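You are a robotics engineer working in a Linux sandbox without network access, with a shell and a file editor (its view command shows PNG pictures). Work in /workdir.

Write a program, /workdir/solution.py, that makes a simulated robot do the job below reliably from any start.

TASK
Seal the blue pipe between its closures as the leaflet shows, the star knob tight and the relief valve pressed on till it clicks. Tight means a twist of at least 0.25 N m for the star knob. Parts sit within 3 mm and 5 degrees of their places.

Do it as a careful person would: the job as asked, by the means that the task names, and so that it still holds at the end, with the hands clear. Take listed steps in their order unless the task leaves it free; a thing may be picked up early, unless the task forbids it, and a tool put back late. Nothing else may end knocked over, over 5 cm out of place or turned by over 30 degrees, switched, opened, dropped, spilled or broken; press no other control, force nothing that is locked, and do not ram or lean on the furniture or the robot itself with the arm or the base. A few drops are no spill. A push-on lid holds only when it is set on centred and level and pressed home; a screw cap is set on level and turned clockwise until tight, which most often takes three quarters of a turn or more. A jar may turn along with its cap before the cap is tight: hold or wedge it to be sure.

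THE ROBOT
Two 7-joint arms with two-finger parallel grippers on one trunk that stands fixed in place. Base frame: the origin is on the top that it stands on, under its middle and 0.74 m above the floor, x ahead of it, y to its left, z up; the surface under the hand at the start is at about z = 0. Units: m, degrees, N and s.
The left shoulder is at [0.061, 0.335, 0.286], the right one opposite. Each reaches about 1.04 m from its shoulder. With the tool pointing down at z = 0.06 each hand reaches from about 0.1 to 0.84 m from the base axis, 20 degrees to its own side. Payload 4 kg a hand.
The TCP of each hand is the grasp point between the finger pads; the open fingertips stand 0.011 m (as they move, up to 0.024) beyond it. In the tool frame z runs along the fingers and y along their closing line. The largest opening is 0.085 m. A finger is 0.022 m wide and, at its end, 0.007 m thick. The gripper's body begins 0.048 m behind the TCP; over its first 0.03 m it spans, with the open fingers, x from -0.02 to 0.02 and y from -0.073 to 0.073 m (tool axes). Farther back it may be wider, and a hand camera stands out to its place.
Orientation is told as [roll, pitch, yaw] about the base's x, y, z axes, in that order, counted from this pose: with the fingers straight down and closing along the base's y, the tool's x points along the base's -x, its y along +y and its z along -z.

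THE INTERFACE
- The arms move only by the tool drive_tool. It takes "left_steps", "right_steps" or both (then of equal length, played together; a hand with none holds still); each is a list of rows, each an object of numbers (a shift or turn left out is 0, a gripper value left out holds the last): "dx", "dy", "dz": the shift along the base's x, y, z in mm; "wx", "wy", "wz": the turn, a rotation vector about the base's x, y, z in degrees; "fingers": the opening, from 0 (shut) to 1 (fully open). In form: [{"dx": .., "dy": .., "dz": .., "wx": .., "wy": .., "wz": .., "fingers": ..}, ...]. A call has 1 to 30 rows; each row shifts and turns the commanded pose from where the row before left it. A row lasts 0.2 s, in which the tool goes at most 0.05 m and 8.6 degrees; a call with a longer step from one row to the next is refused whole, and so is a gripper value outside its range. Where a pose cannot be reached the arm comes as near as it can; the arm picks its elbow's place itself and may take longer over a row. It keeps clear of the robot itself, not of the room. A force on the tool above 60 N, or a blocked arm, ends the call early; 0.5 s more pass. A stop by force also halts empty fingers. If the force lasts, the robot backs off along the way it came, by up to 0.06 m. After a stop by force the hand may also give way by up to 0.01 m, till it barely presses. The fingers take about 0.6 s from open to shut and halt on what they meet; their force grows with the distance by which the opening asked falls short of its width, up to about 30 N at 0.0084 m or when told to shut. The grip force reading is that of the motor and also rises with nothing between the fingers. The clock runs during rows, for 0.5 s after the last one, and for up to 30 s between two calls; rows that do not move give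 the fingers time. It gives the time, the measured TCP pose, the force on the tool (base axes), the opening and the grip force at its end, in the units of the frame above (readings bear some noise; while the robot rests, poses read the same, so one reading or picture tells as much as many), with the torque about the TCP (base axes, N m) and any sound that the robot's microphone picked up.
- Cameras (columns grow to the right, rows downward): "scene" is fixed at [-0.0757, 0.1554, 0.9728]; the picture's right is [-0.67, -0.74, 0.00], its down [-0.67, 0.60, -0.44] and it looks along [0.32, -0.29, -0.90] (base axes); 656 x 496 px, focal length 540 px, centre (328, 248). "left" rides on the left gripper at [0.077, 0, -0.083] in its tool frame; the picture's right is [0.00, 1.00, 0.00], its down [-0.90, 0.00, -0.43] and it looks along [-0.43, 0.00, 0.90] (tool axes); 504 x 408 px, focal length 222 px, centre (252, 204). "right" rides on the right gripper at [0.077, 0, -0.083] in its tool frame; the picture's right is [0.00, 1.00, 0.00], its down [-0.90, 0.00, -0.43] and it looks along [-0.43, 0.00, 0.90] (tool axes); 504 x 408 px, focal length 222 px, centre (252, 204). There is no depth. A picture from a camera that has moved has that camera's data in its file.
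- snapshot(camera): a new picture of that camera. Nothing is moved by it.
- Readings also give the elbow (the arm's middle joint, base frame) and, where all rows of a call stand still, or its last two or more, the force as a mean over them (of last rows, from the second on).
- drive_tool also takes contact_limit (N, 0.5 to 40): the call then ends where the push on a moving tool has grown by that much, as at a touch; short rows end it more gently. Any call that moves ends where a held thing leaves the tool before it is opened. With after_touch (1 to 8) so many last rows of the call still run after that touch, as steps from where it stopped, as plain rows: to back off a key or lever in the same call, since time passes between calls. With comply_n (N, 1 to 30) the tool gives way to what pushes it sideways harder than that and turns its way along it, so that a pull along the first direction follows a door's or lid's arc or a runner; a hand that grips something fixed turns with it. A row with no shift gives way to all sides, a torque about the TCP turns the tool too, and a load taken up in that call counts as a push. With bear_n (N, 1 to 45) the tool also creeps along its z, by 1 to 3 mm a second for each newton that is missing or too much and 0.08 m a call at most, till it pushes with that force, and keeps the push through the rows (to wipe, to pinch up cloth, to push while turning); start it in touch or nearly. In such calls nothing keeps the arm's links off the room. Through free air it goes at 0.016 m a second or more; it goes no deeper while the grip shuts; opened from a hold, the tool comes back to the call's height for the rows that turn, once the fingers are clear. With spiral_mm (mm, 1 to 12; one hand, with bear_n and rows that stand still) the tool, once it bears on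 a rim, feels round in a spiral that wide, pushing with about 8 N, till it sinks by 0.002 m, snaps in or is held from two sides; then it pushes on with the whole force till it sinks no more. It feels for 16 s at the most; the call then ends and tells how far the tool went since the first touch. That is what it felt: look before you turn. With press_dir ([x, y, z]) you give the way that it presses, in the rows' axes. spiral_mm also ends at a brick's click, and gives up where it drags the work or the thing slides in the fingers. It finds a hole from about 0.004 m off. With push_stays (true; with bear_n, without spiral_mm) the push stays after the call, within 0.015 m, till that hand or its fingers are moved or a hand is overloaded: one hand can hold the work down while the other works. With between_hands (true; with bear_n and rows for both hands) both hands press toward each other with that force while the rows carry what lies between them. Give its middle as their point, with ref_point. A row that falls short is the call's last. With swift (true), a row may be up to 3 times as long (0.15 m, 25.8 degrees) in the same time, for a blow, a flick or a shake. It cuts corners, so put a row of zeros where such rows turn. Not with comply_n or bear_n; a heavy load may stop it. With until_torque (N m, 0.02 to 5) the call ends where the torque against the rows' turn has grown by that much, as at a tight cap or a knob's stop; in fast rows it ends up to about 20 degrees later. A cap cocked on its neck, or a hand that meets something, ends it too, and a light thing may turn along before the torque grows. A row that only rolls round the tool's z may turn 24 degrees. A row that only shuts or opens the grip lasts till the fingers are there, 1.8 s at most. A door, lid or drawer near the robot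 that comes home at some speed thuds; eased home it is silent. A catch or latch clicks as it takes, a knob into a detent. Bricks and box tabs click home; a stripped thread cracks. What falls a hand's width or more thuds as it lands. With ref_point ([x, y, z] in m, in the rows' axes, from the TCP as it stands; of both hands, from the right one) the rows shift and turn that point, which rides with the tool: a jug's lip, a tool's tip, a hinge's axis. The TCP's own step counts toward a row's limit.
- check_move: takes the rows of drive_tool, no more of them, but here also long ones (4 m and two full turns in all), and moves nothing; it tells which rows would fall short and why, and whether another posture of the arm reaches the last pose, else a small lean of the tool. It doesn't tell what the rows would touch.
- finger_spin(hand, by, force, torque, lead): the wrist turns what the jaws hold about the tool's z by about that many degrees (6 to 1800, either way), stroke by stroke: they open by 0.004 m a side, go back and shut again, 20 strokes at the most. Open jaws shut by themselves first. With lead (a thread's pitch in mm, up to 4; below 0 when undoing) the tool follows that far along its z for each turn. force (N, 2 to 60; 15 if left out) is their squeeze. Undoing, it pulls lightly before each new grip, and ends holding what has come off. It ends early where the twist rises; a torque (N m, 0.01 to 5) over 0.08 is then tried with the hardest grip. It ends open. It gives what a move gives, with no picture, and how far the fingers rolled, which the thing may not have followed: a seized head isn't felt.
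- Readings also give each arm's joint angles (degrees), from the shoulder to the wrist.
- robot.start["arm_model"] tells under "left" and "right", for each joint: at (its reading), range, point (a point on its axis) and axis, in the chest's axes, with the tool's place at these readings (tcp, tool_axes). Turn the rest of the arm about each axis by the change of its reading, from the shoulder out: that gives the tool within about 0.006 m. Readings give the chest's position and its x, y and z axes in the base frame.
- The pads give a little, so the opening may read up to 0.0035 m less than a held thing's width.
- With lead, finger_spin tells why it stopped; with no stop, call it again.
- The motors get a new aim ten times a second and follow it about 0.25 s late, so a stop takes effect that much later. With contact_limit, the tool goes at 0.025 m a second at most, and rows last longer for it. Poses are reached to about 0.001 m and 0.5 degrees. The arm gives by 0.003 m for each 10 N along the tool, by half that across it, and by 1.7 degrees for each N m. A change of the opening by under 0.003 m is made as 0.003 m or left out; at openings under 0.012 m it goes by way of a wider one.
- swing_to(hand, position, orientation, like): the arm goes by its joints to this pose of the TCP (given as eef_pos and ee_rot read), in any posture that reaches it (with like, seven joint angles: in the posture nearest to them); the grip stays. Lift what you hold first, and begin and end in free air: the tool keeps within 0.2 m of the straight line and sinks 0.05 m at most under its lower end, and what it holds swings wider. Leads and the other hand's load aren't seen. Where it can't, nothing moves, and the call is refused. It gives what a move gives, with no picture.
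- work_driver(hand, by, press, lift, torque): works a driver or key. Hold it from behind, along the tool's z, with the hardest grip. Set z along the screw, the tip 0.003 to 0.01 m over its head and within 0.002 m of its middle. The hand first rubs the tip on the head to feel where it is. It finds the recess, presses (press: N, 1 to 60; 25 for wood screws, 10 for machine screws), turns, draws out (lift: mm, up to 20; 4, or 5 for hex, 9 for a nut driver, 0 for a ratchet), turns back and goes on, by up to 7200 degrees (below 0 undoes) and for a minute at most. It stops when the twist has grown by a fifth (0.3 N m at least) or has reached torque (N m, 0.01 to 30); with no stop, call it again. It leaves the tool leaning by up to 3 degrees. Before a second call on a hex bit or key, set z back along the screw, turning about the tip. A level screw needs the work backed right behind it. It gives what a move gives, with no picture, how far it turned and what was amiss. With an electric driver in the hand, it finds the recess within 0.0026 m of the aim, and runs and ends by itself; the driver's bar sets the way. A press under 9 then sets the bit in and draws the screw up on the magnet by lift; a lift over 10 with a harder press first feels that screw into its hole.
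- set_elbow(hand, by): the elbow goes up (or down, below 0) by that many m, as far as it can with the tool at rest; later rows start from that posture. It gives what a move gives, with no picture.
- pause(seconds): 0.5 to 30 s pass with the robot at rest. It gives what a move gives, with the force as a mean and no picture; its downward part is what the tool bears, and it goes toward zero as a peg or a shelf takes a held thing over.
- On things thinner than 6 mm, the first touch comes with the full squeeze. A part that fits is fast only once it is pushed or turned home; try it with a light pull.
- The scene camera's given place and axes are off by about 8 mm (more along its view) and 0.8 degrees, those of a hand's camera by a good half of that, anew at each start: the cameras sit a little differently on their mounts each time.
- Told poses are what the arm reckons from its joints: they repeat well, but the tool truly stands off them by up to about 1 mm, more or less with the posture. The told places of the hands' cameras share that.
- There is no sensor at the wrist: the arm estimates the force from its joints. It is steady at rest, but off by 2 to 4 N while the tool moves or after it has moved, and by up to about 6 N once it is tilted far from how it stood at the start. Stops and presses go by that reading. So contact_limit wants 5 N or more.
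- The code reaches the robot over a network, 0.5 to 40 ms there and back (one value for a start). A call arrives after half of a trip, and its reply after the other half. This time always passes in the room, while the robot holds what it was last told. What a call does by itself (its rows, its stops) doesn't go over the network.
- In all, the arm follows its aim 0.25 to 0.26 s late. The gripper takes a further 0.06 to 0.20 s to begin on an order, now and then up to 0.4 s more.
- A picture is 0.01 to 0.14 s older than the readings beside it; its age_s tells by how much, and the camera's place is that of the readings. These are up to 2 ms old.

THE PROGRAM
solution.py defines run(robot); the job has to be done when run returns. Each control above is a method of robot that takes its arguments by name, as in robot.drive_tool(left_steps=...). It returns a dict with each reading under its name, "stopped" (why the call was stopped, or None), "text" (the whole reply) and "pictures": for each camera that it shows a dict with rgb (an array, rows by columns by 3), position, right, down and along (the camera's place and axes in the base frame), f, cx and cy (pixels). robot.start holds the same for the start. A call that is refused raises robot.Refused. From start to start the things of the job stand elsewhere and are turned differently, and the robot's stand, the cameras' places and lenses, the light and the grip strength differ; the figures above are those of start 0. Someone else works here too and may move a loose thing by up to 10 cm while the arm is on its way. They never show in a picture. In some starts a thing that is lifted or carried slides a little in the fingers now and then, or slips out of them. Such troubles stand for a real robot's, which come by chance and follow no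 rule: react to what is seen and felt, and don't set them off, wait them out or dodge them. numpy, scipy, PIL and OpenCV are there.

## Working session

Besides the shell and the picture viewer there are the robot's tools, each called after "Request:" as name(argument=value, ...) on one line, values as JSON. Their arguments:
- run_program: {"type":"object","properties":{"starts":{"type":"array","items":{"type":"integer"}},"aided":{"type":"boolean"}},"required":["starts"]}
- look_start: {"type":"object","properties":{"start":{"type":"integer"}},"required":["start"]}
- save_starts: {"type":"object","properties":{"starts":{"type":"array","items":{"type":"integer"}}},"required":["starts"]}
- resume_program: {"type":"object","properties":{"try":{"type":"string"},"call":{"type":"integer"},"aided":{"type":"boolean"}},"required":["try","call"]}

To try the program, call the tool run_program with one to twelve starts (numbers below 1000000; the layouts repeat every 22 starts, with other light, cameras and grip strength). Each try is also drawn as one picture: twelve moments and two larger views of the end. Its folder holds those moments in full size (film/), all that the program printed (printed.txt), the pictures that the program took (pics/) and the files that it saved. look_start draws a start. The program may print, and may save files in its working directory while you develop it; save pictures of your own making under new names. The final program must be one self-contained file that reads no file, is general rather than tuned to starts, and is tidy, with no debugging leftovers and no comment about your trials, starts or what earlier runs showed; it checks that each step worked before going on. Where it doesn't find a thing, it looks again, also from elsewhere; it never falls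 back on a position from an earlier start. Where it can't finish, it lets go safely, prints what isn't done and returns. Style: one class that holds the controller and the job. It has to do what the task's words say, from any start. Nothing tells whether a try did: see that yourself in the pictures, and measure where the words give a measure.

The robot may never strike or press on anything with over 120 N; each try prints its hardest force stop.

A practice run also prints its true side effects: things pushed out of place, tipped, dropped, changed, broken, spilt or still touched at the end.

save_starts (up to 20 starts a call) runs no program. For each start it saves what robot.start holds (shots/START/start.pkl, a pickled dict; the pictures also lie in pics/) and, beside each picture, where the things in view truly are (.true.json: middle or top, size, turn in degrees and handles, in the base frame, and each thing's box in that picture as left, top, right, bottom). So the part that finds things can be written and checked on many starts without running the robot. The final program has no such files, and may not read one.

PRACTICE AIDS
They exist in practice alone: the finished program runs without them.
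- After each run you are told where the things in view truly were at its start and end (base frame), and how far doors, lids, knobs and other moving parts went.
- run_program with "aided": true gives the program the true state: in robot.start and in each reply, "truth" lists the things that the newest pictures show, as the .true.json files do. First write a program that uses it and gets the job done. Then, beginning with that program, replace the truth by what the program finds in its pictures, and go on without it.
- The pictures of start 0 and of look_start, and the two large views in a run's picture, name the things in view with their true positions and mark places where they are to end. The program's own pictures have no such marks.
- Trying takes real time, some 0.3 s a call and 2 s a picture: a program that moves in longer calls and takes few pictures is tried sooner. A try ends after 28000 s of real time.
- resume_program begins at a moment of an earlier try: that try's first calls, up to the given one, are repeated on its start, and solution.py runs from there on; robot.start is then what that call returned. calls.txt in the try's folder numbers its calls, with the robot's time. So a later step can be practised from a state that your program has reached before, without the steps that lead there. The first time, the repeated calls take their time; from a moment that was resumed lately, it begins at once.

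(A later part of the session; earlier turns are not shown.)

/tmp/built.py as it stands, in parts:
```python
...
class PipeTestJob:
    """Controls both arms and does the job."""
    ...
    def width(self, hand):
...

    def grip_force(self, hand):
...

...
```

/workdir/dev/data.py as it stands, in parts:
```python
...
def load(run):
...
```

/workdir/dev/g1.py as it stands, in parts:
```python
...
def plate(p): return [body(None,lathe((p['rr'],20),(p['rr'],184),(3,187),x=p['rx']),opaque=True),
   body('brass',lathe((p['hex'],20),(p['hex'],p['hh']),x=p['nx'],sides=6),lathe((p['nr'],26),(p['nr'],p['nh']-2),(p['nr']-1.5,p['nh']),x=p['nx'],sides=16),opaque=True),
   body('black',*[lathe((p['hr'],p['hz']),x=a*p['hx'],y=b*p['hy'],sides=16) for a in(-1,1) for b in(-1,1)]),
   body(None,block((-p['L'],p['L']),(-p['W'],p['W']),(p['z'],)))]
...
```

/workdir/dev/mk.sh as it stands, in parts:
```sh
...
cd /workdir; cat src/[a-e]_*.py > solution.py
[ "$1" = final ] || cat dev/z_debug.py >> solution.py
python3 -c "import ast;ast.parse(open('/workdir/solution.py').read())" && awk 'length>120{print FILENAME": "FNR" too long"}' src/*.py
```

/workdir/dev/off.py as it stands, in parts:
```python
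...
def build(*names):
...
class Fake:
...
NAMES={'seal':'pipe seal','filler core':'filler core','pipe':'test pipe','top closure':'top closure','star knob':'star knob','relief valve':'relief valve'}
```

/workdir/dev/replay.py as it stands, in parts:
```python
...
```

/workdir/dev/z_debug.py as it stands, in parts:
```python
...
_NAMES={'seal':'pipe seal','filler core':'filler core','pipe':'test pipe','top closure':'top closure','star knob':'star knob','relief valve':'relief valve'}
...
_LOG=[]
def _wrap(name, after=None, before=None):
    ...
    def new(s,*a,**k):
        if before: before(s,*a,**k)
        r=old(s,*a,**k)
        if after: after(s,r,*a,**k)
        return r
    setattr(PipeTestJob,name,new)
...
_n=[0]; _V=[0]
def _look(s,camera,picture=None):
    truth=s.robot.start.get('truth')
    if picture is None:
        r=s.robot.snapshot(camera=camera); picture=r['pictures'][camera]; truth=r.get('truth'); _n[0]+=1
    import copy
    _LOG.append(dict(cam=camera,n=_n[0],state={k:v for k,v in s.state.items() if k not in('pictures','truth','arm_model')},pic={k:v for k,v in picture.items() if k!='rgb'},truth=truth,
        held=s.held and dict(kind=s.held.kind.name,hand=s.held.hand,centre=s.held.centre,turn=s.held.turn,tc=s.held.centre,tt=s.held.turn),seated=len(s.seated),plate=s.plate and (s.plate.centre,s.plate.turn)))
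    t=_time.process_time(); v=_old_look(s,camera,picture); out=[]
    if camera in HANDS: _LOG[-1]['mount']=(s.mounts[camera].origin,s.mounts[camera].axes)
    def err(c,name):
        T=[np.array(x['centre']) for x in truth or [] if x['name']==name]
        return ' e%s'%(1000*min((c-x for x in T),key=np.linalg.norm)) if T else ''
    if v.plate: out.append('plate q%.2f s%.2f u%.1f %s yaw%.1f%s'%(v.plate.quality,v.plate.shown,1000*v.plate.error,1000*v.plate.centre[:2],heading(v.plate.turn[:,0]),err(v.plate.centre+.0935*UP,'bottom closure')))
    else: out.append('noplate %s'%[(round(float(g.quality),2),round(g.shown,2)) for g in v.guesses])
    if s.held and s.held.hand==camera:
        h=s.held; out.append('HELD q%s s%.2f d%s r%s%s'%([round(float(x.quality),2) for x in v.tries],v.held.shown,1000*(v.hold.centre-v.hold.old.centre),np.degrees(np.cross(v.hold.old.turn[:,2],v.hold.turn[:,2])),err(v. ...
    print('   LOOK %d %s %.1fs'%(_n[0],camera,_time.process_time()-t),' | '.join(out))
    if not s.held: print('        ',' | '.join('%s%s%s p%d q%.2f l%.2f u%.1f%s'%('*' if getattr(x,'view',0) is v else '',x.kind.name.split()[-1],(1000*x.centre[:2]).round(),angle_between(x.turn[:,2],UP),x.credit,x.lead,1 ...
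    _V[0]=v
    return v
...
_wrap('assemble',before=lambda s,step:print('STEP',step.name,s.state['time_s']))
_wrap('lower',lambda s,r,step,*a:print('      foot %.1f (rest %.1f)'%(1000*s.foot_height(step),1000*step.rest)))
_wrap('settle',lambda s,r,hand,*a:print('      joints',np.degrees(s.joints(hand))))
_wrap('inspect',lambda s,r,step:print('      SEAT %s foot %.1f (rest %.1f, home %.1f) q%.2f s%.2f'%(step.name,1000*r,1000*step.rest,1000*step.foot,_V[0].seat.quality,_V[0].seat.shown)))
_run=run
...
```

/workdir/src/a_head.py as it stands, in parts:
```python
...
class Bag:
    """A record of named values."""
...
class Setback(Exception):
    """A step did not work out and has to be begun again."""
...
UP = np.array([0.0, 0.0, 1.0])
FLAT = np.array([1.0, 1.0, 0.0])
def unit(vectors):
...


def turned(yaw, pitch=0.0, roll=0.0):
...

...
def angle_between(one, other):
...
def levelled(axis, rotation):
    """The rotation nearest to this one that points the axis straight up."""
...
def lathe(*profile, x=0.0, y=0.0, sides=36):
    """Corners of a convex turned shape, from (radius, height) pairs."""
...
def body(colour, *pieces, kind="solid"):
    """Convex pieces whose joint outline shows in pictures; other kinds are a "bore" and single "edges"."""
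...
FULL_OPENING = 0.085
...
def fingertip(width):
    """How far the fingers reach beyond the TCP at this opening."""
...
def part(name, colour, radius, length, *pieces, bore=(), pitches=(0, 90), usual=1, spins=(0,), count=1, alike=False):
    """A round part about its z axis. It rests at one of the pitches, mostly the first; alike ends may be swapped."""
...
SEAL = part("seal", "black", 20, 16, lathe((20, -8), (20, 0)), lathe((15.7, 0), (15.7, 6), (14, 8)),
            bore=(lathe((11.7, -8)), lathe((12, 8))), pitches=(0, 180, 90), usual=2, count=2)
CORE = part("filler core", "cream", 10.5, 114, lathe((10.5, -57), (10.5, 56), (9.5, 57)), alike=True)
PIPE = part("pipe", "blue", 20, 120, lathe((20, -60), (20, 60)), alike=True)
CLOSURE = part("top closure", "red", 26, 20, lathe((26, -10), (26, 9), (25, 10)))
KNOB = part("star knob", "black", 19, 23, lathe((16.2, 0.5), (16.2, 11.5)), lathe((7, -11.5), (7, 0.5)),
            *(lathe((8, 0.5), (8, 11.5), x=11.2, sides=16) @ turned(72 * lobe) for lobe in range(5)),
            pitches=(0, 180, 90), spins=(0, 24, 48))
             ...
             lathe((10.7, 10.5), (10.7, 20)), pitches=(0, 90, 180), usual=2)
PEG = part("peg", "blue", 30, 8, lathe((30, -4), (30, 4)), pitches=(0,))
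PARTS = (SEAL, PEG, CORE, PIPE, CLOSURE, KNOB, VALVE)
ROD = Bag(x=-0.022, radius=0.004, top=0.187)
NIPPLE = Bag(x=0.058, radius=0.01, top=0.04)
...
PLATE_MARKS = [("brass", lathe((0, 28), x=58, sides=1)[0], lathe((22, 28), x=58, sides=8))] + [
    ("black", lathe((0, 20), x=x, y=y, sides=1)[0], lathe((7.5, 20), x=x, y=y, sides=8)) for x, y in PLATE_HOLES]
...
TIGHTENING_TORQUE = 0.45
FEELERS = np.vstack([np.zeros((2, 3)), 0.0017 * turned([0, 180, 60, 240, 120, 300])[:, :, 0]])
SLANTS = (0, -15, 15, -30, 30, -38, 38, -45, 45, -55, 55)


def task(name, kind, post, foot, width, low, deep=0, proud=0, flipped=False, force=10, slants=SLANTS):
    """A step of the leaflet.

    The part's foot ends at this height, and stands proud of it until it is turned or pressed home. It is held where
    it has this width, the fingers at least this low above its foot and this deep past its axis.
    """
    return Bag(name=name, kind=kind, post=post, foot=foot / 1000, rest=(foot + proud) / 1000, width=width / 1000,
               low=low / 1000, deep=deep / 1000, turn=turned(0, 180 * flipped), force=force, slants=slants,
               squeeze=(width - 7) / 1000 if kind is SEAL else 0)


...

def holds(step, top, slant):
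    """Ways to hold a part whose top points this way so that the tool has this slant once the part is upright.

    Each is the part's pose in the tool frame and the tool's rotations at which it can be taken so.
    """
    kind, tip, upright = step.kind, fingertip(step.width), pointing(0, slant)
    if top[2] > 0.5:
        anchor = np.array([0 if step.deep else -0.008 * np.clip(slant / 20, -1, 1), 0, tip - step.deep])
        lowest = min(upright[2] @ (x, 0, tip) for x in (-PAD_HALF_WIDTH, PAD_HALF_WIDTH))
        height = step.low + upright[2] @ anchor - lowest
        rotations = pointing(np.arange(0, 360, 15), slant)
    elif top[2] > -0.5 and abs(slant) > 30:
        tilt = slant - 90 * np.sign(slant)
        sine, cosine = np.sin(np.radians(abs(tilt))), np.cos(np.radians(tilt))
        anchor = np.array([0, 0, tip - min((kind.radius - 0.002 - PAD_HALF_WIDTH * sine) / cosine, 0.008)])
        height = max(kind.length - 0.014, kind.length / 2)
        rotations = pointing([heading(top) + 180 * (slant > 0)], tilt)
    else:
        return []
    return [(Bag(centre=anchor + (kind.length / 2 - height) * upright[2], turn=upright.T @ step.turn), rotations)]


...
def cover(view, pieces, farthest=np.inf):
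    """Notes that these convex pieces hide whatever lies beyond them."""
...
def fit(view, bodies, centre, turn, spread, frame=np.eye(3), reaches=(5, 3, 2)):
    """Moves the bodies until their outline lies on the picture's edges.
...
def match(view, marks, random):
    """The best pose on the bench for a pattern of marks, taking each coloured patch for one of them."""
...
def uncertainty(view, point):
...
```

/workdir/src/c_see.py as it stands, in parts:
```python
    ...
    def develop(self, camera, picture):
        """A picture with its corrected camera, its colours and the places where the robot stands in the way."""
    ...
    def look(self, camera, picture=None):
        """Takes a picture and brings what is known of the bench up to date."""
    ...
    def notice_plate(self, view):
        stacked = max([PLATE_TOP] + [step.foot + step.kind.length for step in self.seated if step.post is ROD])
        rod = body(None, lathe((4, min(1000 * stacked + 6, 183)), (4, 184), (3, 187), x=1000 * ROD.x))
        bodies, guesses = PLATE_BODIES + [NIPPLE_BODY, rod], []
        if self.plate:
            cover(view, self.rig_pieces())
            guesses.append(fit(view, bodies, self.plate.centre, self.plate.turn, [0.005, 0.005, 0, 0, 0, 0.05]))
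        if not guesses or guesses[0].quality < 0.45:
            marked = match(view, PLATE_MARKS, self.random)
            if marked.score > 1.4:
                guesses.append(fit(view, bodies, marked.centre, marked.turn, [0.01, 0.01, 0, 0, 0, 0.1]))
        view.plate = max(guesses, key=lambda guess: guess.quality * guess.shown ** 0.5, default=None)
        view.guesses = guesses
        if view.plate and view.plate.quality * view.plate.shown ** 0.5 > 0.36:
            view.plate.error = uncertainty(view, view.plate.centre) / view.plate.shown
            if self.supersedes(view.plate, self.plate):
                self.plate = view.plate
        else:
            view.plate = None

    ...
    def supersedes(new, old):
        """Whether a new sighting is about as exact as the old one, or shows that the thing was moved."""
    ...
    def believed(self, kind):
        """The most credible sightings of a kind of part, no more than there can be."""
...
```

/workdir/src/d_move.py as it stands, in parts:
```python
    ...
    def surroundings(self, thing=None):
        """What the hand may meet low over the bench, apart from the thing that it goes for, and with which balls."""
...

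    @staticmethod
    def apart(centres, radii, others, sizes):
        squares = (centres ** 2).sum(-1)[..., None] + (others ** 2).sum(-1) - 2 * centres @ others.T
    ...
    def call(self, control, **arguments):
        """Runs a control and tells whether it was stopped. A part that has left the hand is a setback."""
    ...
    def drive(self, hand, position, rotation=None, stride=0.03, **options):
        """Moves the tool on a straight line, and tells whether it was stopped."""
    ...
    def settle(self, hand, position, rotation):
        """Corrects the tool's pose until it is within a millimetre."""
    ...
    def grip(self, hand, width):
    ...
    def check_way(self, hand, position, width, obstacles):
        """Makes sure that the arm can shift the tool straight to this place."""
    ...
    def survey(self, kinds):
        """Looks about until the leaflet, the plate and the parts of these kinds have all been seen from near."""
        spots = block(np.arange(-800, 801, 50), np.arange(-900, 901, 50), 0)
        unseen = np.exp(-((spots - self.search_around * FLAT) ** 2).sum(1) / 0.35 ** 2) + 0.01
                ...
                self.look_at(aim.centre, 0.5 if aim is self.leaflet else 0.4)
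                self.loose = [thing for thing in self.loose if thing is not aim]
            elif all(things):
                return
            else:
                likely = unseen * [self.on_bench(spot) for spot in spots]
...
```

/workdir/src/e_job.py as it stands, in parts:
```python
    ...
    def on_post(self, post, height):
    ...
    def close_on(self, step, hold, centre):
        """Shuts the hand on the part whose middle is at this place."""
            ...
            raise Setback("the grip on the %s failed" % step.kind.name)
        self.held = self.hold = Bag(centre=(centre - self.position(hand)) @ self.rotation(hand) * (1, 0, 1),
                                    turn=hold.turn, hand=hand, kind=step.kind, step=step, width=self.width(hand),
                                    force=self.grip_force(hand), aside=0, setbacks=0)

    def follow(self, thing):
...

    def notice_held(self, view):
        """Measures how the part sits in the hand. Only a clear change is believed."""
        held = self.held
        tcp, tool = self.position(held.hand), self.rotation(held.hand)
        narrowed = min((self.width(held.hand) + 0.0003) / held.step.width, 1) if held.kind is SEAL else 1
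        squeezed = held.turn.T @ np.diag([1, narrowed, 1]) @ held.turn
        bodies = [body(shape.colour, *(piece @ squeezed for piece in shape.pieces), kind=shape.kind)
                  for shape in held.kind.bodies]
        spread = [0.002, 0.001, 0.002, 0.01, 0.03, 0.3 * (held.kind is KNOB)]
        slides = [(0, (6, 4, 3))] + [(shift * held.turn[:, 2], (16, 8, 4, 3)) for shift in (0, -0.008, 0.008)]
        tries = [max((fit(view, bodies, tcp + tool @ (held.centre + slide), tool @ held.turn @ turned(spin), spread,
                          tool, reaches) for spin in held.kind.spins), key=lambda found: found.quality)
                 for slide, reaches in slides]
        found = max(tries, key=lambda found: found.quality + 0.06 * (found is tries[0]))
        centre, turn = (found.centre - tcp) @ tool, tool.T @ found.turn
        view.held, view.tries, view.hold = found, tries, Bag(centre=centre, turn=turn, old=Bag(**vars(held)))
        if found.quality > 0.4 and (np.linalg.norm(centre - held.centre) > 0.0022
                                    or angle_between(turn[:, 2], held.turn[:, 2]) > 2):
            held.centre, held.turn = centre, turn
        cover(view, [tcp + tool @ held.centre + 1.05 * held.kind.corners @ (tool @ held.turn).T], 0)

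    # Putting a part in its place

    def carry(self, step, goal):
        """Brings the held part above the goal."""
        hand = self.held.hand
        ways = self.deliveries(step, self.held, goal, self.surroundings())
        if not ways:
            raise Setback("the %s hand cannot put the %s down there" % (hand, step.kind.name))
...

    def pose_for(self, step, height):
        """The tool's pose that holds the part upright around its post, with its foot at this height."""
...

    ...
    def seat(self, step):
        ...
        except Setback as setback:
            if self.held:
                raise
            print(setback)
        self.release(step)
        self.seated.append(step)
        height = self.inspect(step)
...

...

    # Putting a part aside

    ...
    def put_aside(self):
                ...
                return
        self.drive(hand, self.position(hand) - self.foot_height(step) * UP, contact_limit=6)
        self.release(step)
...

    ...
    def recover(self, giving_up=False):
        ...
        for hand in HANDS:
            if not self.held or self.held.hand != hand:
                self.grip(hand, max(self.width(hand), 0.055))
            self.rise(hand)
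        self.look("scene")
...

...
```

```bash
cd /workdir; python3 - <<'E'
p='src/a_head.py'; s=open(p).read()
a=s.index('KNOB = part('); b=s.index('PEG = part(')
s=s[:a]+'''KNOB = part("star knob", "black", 19, 23, lathe((16.3, -1), (16.3, 9.4), (14.4, 11.5)), lathe((7, -11.5), (7, 0)),
            *(lathe((7.5, -1), (7.5, 9.4), (5.6, 11.5), x=11.9, sides=16) @ turned(72 * lobe) for lobe in range(5)),
            pitches=(0, 180, 90), spins=(0, 24, 48))
VALVE = part("relief valve", "brass", 11, 40, lathe((9.9, -20), (11.2, -18.7), (11.2, -7.3), (9.9, -6)),
             lathe((8.7, -10), (8.7, 14)), lathe((9.5, 10), (10.8, 11.3), (10.8, 18.7), (9.5, 20)),
             pitches=(0, 90, 180), usual=2)
'''+s[b:]
a=s.index('def task('); b=s.index('def holds(')
s=s[:a]+'''def task(name, kind, post, foot, width, low, deep=0, proud=0, play=0, flipped=False, force=10, slants=SLANTS):
    """A step of the leaflet.

    The part's foot ends at this height, and stands proud of it until it is turned or pressed home. It has this play
    on its post. It is held where it has this width, the fingers this low above its foot and this deep past its axis.
    """
    return Bag(name=name, kind=kind, post=post, foot=foot / 1000, rest=(foot + proud) / 1000, width=width / 1000,
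               low=low / 1000, deep=deep / 1000, play=play / 1000, turn=turned(0, 180 * flipped), force=force,
               slants=slants, squeeze=(width - 7) / 1000 if kind is SEAL else 0)


STEPS = [task("lower seal", SEAL, ROD, foot=20, width=31.4, low=8.5, play=7),
         task("filler core", CORE, ROD, foot=20, width=21, low=98, deep=8),
         task("pipe", PIPE, ROD, foot=28, width=40, low=100, deep=8, play=5),
         task("upper seal", SEAL, ROD, foot=140, width=40, low=9.5, play=7, flipped=True),
         task("top closure", CLOSURE, ROD, foot=152, width=52, low=5),
         task("star knob", KNOB, ROD, foot=172, width=36, low=10, proud=7, force=6, slants=(0,)),
         task("relief valve", VALVE, NIPPLE, foot=28, width=21.4, low=26, proud=5.5)]


'''+s[b:]
s=s.replace('''FEELERS = np.vstack([np.zeros((2, 3)), 0.0017 * turned([0, 180, 60, 240, 120, 300])[:, :, 0]])
''','''AROUND = np.vstack([np.zeros(3), turned([0, 180, 60, 240, 120, 300])[:, :, 0]])
''')
open(p,'w').write(s)

p='src/c_see.py'; s=open(p).read()
a=s.index('        if not guesses or guesses[0].quality < 0.45:'); b=s.index('    @staticmethod\n    def supersedes')
s=s[:a]+'''        marked = None if guesses and guesses[0].quality > 0.45 else match(view, PLATE_MARKS, self.random)
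        if marked and marked.score > 1.4:
            found = fit(view, bodies, marked.centre, marked.turn, [0.01, 0.01, 0, 0, 0, 0.1])
            well_known = self.plate and self.plate.error < 0.005
            if not well_known or found.quality > 0.5 and np.linalg.norm(found.centre - self.plate.centre) < 0.15:
                guesses.append(found)
        view.plate = max(guesses, key=lambda guess: guess.quality * guess.shown ** 0.5, default=None)
        view.guesses = guesses
        if view.plate and view.plate.quality * view.plate.shown ** 0.5 > 0.36:
            view.plate.error = uncertainty(view, view.plate.centre) / view.plate.shown
            if view.plate.quality < 0.55 and not (self.plate and view.plate is guesses[0]):
                view.plate.error += 0.005
            if self.supersedes(view.plate, self.plate):
                self.plate = view.plate
        else:
            view.plate = None

'''+s[b:]
open(p,'w').write(s)

p='src/d_move.py'; s=open(p).read()
s=s.replace('''                self.loose = [thing for thing in self.loose if thing is not aim]
''','''                self.loose = [thing for thing in self.loose if thing is not aim]
                if self.plate is aim and attempt > 2:
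                    self.plate = None
''')
open(p,'w').write(s)

p='src/e_job.py'; s=open(p).read()
s=s.replace('''        self.held = self.hold = Bag(centre=(centre - self.position(hand)) @ self.rotation(hand) * (1, 0, 1),
                                    turn=hold.turn, hand=hand, kind=step.kind, step=step, width=self.width(hand),
                                    force=self.grip_force(hand), aside=0, setbacks=0)
''','''        self.hold = hold
        self.held = Bag(centre=(centre - self.position(hand)) @ self.rotation(hand) * (1, 0, 1), turn=hold.turn,
                        hand=hand, kind=step.kind, step=step, width=self.width(hand), force=self.grip_force(hand),
                        setbacks=0)
''')
a=s.index('    def notice_held(self'); b=s.index('    # Putting a part in its place')
s=s[:a]+'''    def notice_held(self, view):
        """Measures how the part has slid down or swivelled between the pads. Only a clear change is believed."""
        held, kind = self.held, self.held.kind
        tcp, tool = self.position(held.hand), self.rotation(held.hand)
        narrowed = min((self.width(held.hand) + 0.0003) / held.step.width, 1) if kind is SEAL else 1
        squeezed = held.turn.T @ np.diag([1, narrowed, 1]) @ held.turn
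        pivot = UP * np.clip((0.015 * UP - held.centre) @ held.turn[:, 2], -kind.length / 2, kind.length / 2)
        bodies = [body(shape.colour, *(piece @ squeezed - pivot for piece in shape.pieces), kind=shape.kind)
                  for shape in kind.bodies]
        start, frame = tcp + tool @ (held.centre + held.turn @ pivot), levelled(unit(UP @ tool * (1, 0, 1)), tool)
        frame = np.c_[np.cross(frame[:, 1], UP), frame[:, 1], UP]
        tries = []
        for drop, aside, swivel, doubt in [(0, 0.0005, 0.02, 0), (0.006, 0.0005, 0.05, 0.06),
                                           (0.012, 0.0005, 0.05, 0.06), (0, 0.004, 0.2, 0.1)]:
            spread = [aside, 0.0007, 0.003, 0.01, swivel, 0.3 * (kind is KNOB)]
            for spin in kind.spins:
                tries.append(fit(view, bodies, start - drop * UP, tool @ held.turn @ turned(spin), spread, frame,
                                 (16, 8, 4, 3) if doubt else (6, 4, 3)))
                tries[-1].credit = tries[-1].quality - doubt
        found = max(tries, key=lambda found: found.credit)
        centre, turn = (found.centre - found.turn @ pivot - tcp) @ tool, tool.T @ found.turn
        view.held, view.tries, view.hold = found, tries, Bag(centre=centre, turn=turn, old=Bag(**vars(held)))
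        swung = max(kind.length / 2, kind.radius) * (turn - held.turn)[:, 2]
        if found.credit > 0.35 and np.linalg.norm(centre - held.centre + [swung, -swung], axis=1).max() > 0.002:
            held.centre, held.turn = centre, turn
        cover(view, [tcp + tool @ held.centre + 1.1 * kind.corners @ (tool @ held.turn).T], 0)

'''+s[b:]
a=s.index('    def pose_for(self'); b=s.index('    # Putting a part aside')
s=s[:a]+'''    def pose_for(self, step, height, aside=0):
        """The tool's pose that holds the part upright around its post, with its foot at this height."""
        hold = self.held or self.hold
        rotation = levelled(hold.turn @ step.turn[2], self.rotation(hold.hand))
        return self.on_post(step.post, height + step.kind.length / 2) + aside - rotation @ hold.centre, rotation

    def foot_height(self):
        held = self.held
        return (self.position(held.hand) + self.rotation(held.hand) @ held.centre)[2] - held.kind.length / 2

    def align(self, step, aside=0):
        """Centres the held part on its post by a new picture, unless the post already guides it."""
        hand = self.held.hand
        self.look(hand)
        position, rotation = self.pose_for(step, self.foot_height(), aside)
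        if np.linalg.norm(position - self.position(hand)) > 0.03 or self.plate.error > 0.008:
            raise Setback("the base plate is not where it was")
        if step.play or self.foot_height() > step.post.top:
            self.settle(hand, position, rotation)

    def lower(self, step, height, force, aside=0):
        """Lowers the held part until its foot is at this height, and tells whether it met something first."""
        return self.drive(self.held.hand, *self.pose_for(step, height, aside), stride=0.005, contact_limit=force)

    def insert(self, step):
        """Lowers the held part over its post until it rests, feeling around where it catches."""
        hand, entry = self.held.hand, max(step.post.top + 0.008, step.rest + 0.02)
        self.align(step)
        self.check_way(hand, self.pose_for(step, step.foot)[0], step.width + 0.012, self.surroundings())
        if self.foot_height() > entry:
            self.lower(step, entry, 8)
        for aside in [0, *0.0017 * AROUND]:
            self.align(step, aside)
            if self.foot_height() > step.rest + 0.04:
                if not self.lower(step, step.rest + 0.025, 8, aside):
                    self.align(step, aside)
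            if self.foot_height() < step.rest + 0.04:
                self.lower(step, step.rest - 0.005, step.force, aside * (step.play > 0 or self.foot_height() > 0.187))
            if self.foot_height() < step.rest + 0.003:
                return
            self.drive(hand, self.position(hand) + 0.012 * UP, stride=0.005)
        raise Setback("the %s does not go into its place" % step.name)

    def release(self, step):
        self.held = None
        self.grip(self.hold.hand, step.width + 0.012)

    def inspect(self, step, play=0.0):
        """Where a picture shows the part on its post. A part that is not there is a setback."""
        view, place = self.look(self.hold.hand), self.place(step)
        lean = 0.02 + 0.5 * play / step.kind.length
        spread = [0.0007 + play / 3] * 2 + [0.005, lean, lean, 0.3 * (step.kind is KNOB)]
        tries = [fit(view, step.kind.bodies, place.centre + lift * UP + aside, place.turn @ turned(spin), spread)
                 for lift, aside, spin in product((0, 0.008, 0.016), 0.7 * play * AROUND[:7 if play else 1],
                                                  step.kind.spins)]
        found = max(tries, key=lambda found: found.quality - 3 * np.linalg.norm(found.centre - place.centre))
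        found.foot = found.centre[2] - step.kind.length / 2
        view.seat = found
        if found.quality < 0.3:
            self.seated.remove(step)
            raise Setback("the %s is not on its post" % step.name)
        return found

    def reach_for(self, step):
        """Brings the open hand down around a part that sits on its post, and tells where its middle is."""
        hand, opening, rotation = self.hold.hand, step.width + 0.018, self.pose_for(step, step.rest)[1]
        self.grip(hand, opening)
        for height in (0.03, 0.0):
            centre = self.inspect(step, step.play).centre
            position = centre - rotation @ self.hold.centre + height * UP
            self.check_way(hand, position, opening, self.surroundings())
            if self.drive(hand, position, rotation, stride=0.005, contact_limit=8):
                raise Setback("the hand does not get to the %s" % step.name)
        self.settle(hand, position, rotation)
        return centre

    def take_back(self, step):
        """Grips a part again that does not sit right on its post, and lifts it a little."""
        self.close_on(step, self.hold, self.reach_for(step))
        self.seated.remove(step)
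        self.drive(self.hold.hand, self.position(self.hold.hand) + 0.015 * UP, stride=0.005)

    def seat(self, step):
        """Puts the held part on its post and sees whether it rests there, even if it slipped on the way down."""
        for _ in range(4):
            astray = False
            try:
                self.insert(step)
            except Setback as setback:
                if self.held:
                    raise
                print("Setback:", setback)
                astray = step.play > 0
            self.release(step)
            self.seated.append(step)
            if not astray and self.inspect(step).foot < step.rest + 0.0045:
                return
            self.take_back(step)
        raise Setback("the %s does not sit right" % step.name)

    def tighten(self, step):
        """Turns the knob down until the twist has risen twice running. One that binds too early is taken off again."""
        hand, rises = self.hold.hand, 0
        position, rotation = self.pose_for(step, step.rest)
        if np.linalg.norm(position - self.position(hand)) > 0.0025 or angle_between(self.rotation(hand)[:, 2], -UP) > 2:
            self.reach_for(step)
        for _ in range(8):
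            self.call("finger_spin", hand=hand, by=720, lead=1.25, torque=TIGHTENING_TORQUE)
            rises = rises + 1 if "twist" in (self.state["stopped"] or "") else 0
            if rises == 2:
                break
        if self.inspect(step).foot > step.foot + 0.004:
            self.call("finger_spin", hand=hand, by=-1800, lead=-1.25)
            self.take_back(step)
            raise Setback("the star knob does not run down its thread")
        if rises < 2:
            raise Setback("the star knob does not get tight")

    def press_on(self, step):
        """Presses on the valve's cap with the shut fingers, harder and harder until it clicks."""
        hand, rotation = self.hold.hand, self.rotation(self.hold.hand)
        lean = np.clip(-rotation[2, 0] / 0.2, -1, 1)
        tip = rotation @ (0.007 * lean, 0, fingertip(0) - 0.001)
        home = self.on_post(step.post, step.foot + step.kind.length) - tip
        self.drive(hand, self.position(hand) * FLAT + (home[2] + 0.035) * UP)
        self.grip(hand, 0)
        self.check_way(hand, home, 0, self.surroundings())
        self.settle(hand, home + 0.016 * UP, rotation)
        for force in (22, 30, 40):
            self.drive(hand, home - 0.0005 * force * UP, rotation, stride=0.004, contact_limit=force)
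            clicked = any(sound in self.state["text"] for sound in ("snap", "click"))
            if clicked:
                break
        self.drive(hand, home + 0.03 * UP, rotation)
        self.grip(hand, FULL_OPENING)
        if self.inspect(step).foot > step.foot + (0.0045 if clicked else 0.002):
            raise Setback("the relief valve does not go home")

'''+s[b:]
s=s.replace("self.position(hand) - self.foot_height(step) * UP","self.position(hand) - self.foot_height() * UP")
s=s.replace('''        if self.held:
            self.carry(step, self.place(step).centre)''','''        if self.held:
            self.survey([])
            if not self.plate:
                raise Setback("the base plate is not to be found")
            self.carry(step, self.place(step).centre)''')
s=s.replace('''            if not self.held or self.held.hand != hand:
                self.grip(hand, max(self.width(hand), 0.055))
''','''            if self.width(hand) < 0.055 and not (self.held and self.held.hand == hand):
                self.grip(hand, 0.058)
''')
open(p,'w').write(s)

p='dev/z_debug.py'; s=open(p).read()
s=s.replace('''        r=old(s,*a,**k)
        if after: after(s,r,*a,**k)
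''','''        try: r=old(s,*a,**k)
        except Setback:
            if name=='call': after(s,None,*a,**k)
            raise
        if after: after(s,r,*a,**k)
''')
s=s.replace("s.foot_height(step)","s.foot_height()")
s=s.replace("""lambda s,r,step:print('      SEAT %s foot %.1f (rest %.1f, home %.1f) q%.2f s%.2f'%(step.name,1000*r,1000*step.rest,1000*step.foot,_V[0].seat.quality,_V[0].seat.shown))""",
"""lambda s,r,step,*a:print('      SEAT %s foot %.1f (rest %.1f, home %.1f) q%.2f s%.2f'%(step.name,1000*r.foot,1000*step.rest,1000*step.foot,r.quality,r.shown),1000*(r.centre-s.place(step).centre)[:2],'tilt %.0f'%angle_between(r.turn[:,2],step.turn[:,2]),_err(r.centre,_NAMES[step.kind.name]))""")
s=s.replace("""    def err(c,name):
        T=[np.array(x['centre']) for x in truth or [] if x['name']==name]
        return ' e%s'%(1000*min((c-x for x in T),key=np.linalg.norm)) if T else ''
""","    err=_err\n")
s=s.replace("def _look(","""def _err(c,name):
    T=[x for x in _LOG[-1]['truth'] or [] if x['name']==name]
    if not T: return ''
    x=min(T,key=lambda x:np.linalg.norm(c-x['centre'])); return ' e%s'%(1000*(c-x['centre']))+(' T%d'%x['tilt'] if x.get('tilt',0)%180 else '')
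def _look(""")
s=s.replace("err(v.held.centre,_NAMES[h.kind.name]))","err(s.position(camera)+s.rotation(camera)@v.hold.centre,_NAMES[h.kind.name]))")
s=s.replace("[round(float(x.quality),2) for x in v.tries]","[round(float(x),2) for x in np.reshape([x.quality for x in v.tries],(4,-1)).max(1)]")
open(p,'w').write(s)
E
dev/mk.sh; cat > dev/h6.py <<'E'
# replay in-hand fits against truth
from replay import *
G=build('a_head','b_robot','c_see','d_move','e_job'); globals().update(G)
np.set_printoptions(precision=1,suppress=True,linewidth=200)
for run in sorted(glob.glob('/workdir/runs/%s*'%sys.argv[1])):
    L=pickle.load(open(run+'/log.pkl','rb')); fs=[f for f in sorted(glob.glob(run+'/pics/*.png')) if '/000_' not in f]; job=PipeTestJob(Fake(L['start'])); H=None
    for e,f in zip(L['log'][3:],fs):
        h=e['held']
        if not h: H=None; continue
        if h['hand']!=e['cam'] or not e['truth']: continue
        job.state=e['state']; step=STEPS[min(e['seated'],6)]
        if H is None: H=Bag(hand=h['hand'],centre=h['centre'],turn=h['turn'],step=step,kind=step.kind)
        job.held=H; m=job.mounts[e['cam']]; m.origin,m.axes=e['mount']; m.pictures=[0]*9; e['pic']['rgb']=cv2.imread(f)[...,::-1].copy()
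        v=job.develop(e['cam'],e['pic']); job.notice_held(v); tcp,R=job.position(e['cam']),job.rotation(e['cam'])
        T=[t for t in e['truth'] if t['name']==NAMES[h['kind']]]
        if not T: continue
        t=min(T,key=lambda t:np.linalg.norm(t['centre']-tcp)); ef=1000*(tcp+R@v.hold.centre-t['centre']); en=1000*(tcp+R@H.centre-t['centre'])
        if H.centre is v.hold.centre or np.abs(en).max()>1.7 or np.abs(ef).max()>1.7 or v.held.quality<.4:
          print(run[-8:],e['n'],h['kind'],np.reshape([x.quality for x in v.tries],(4,-1)).max(1)*100,'fit',ef,'tilt %.1f/%d'%(angle_between((R@v.hold.turn)[:,2],UP),t.get('tilt',0)),'ADOPT' if H.centre is v.hold.centre else '','now',en)
E
cd dev; python3 h6.py 019
```

```text
9_start1 34 pipe [86.3 89.7 88.  86.5] fit [-0.8 -0.   0.6] tilt 0.7/0 ADOPT now [-0.8 -0.   0.6]
9_start1 59 star knob [90.4 90.7 90.8 91.2] fit [-1.5 -0.8  0.9] tilt 0.4/0  now [-1.8 -0.9 -0.3]
9_start1 60 star knob [80.6 80.2 82.2 80.6] fit [-1.8 -1.1  1.3] tilt 0.5/1  now [-2.2 -1.1  0. ]
9_start1 69 relief valve [66.7 71.5 21.6 77.7] fit [-2.4 -1.   0. ] tilt 3.6/0 ADOPT now [-2.4 -1.   0. ]
9_start1 71 relief valve [80.  80.  18.6 80.8] fit [-2.9 -1.7 -0.1] tilt 2.5/1  now [-2.9 -1.6 -0.1]
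9_start1 72 relief valve [76.4 76.5 16.1 76.5] fit [-2.4 -1.5 -0.9] tilt 2.8/1  now [-2.4 -1.5 -0.9]
9_start1 74 relief valve [74.5 75.3 18.5 75.8] fit [-1.4 -1.6 -0.8] tilt 2.2/1  now [-1.5 -1.7 -0.9]
9_start2 29 pipe [80.3 79.9 80.5 81.4] fit [ 1.8  0.1 -0.6] tilt 2.7/0 ADOPT now [ 1.8  0.1 -0.6]
9_start2 30 pipe [78.5 77.5 78.6 77.6] fit [ 0.2  0.3 -1.2] tilt 2.2/3 ADOPT now [ 0.2  0.3 -1.2]
9_start2 56 star knob [83.  82.9 81.6 82.3] fit [-0.7  0.2  1.9] tilt 0.6/0  now [-0.9  0.3  0.3]
9_start2 73 relief valve [56.6 45.6 38.7 57.7] fit [ 1.1  0.1 -2. ] tilt 0.9/4  now [ 1.5  0.4 -0.8]
9_start2 75 relief valve [64.2 53.7 47.6 45.1] fit [ 0.6  0.8 -1.9] tilt 0.6/5  now [ 1.3  1.  -0.9]
9_start2 76 relief valve [61.7 47.9 46.  35.5] fit [ 0.6  0.8 -1.9] tilt 0.7/5  now [ 1.2  0.9 -0.6]
9_start3 7 seal [49.2 55.3 55.1 55.1] fit [-0.4  0.2 -0.9] tilt 4.7/2 ADOPT now [-0.4  0.2 -0.9]
9_start3 8 seal [69.4 77.1 78.7 75.7] fit [-0.5  0.6 -0.3] tilt 4.0/5 ADOPT now [-0.5  0.6 -0.3]
9_start3 85 star knob [86.2 86.2 87.7 86.3] fit [ 0.7 -0.8  2. ] tilt 0.3/2 ADOPT now [ 0.7 -0.8  2. ]
9_start3 90 star knob [84.6 85.5 85.8 86.2] fit [ 0.3 -1.2  1.1] tilt 0.8/2  now [ 0.4 -1.4  1.7]
9_start3 92 star knob [85.8 86.4 85.8 88. ] fit [0.4 0.1 1.2] tilt 0.3/2  now [ 0.5 -0.1  1.7]
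9_start3 99 relief valve [37.2 45.9 35.1 45.7] fit [ 0.6  0.6 -1.9] tilt 85.9/90 ADOPT now [ 0.6  0.6 -1.9]
9_start3 101 relief valve [67.7 69.  65.7 69.8] fit [ 0.5 -2.  -1.4] tilt 1.2/4 ADOPT now [ 0.5 -2.  -1.4]
9_start8 54 star knob [83.7 82.4 81.9 80.7] fit [ 0.9 -1.6  2.2] tilt 0.2/1 ADOPT now [ 0.9 -1.6  2.2]
9_start8 55 star knob [77.8 81.6 81.4 80.2] fit [ 0.5 -0.7  2. ] tilt 0.7/1  now [ 0.6 -1.   2.4]
9_start8 56 star knob [76.4 78.1 78.8 77.9] fit [ 0.5 -0.7  2. ] tilt 0.4/1  now [ 0.7 -1.   2.4]
9_start8 63 relief valve [56.  64.1 64.  66.7] fit [-0.1  2.1 -0.5] tilt 6.7/0 ADOPT now [-0.1  2.1 -0.5]
9_start8 64 relief valve [56.3 49.7 53.9 58.5] fit [-2.1  1.2 -1.1] tilt 4.9/2  now [-1.9  1.1 -1.3]
9_start8 65 relief valve [56.  42.7 39.3 46.7] fit [-2.5  0.7 -1.4] tilt 4.6/2  now [-2.4  0.8 -1.3]
```

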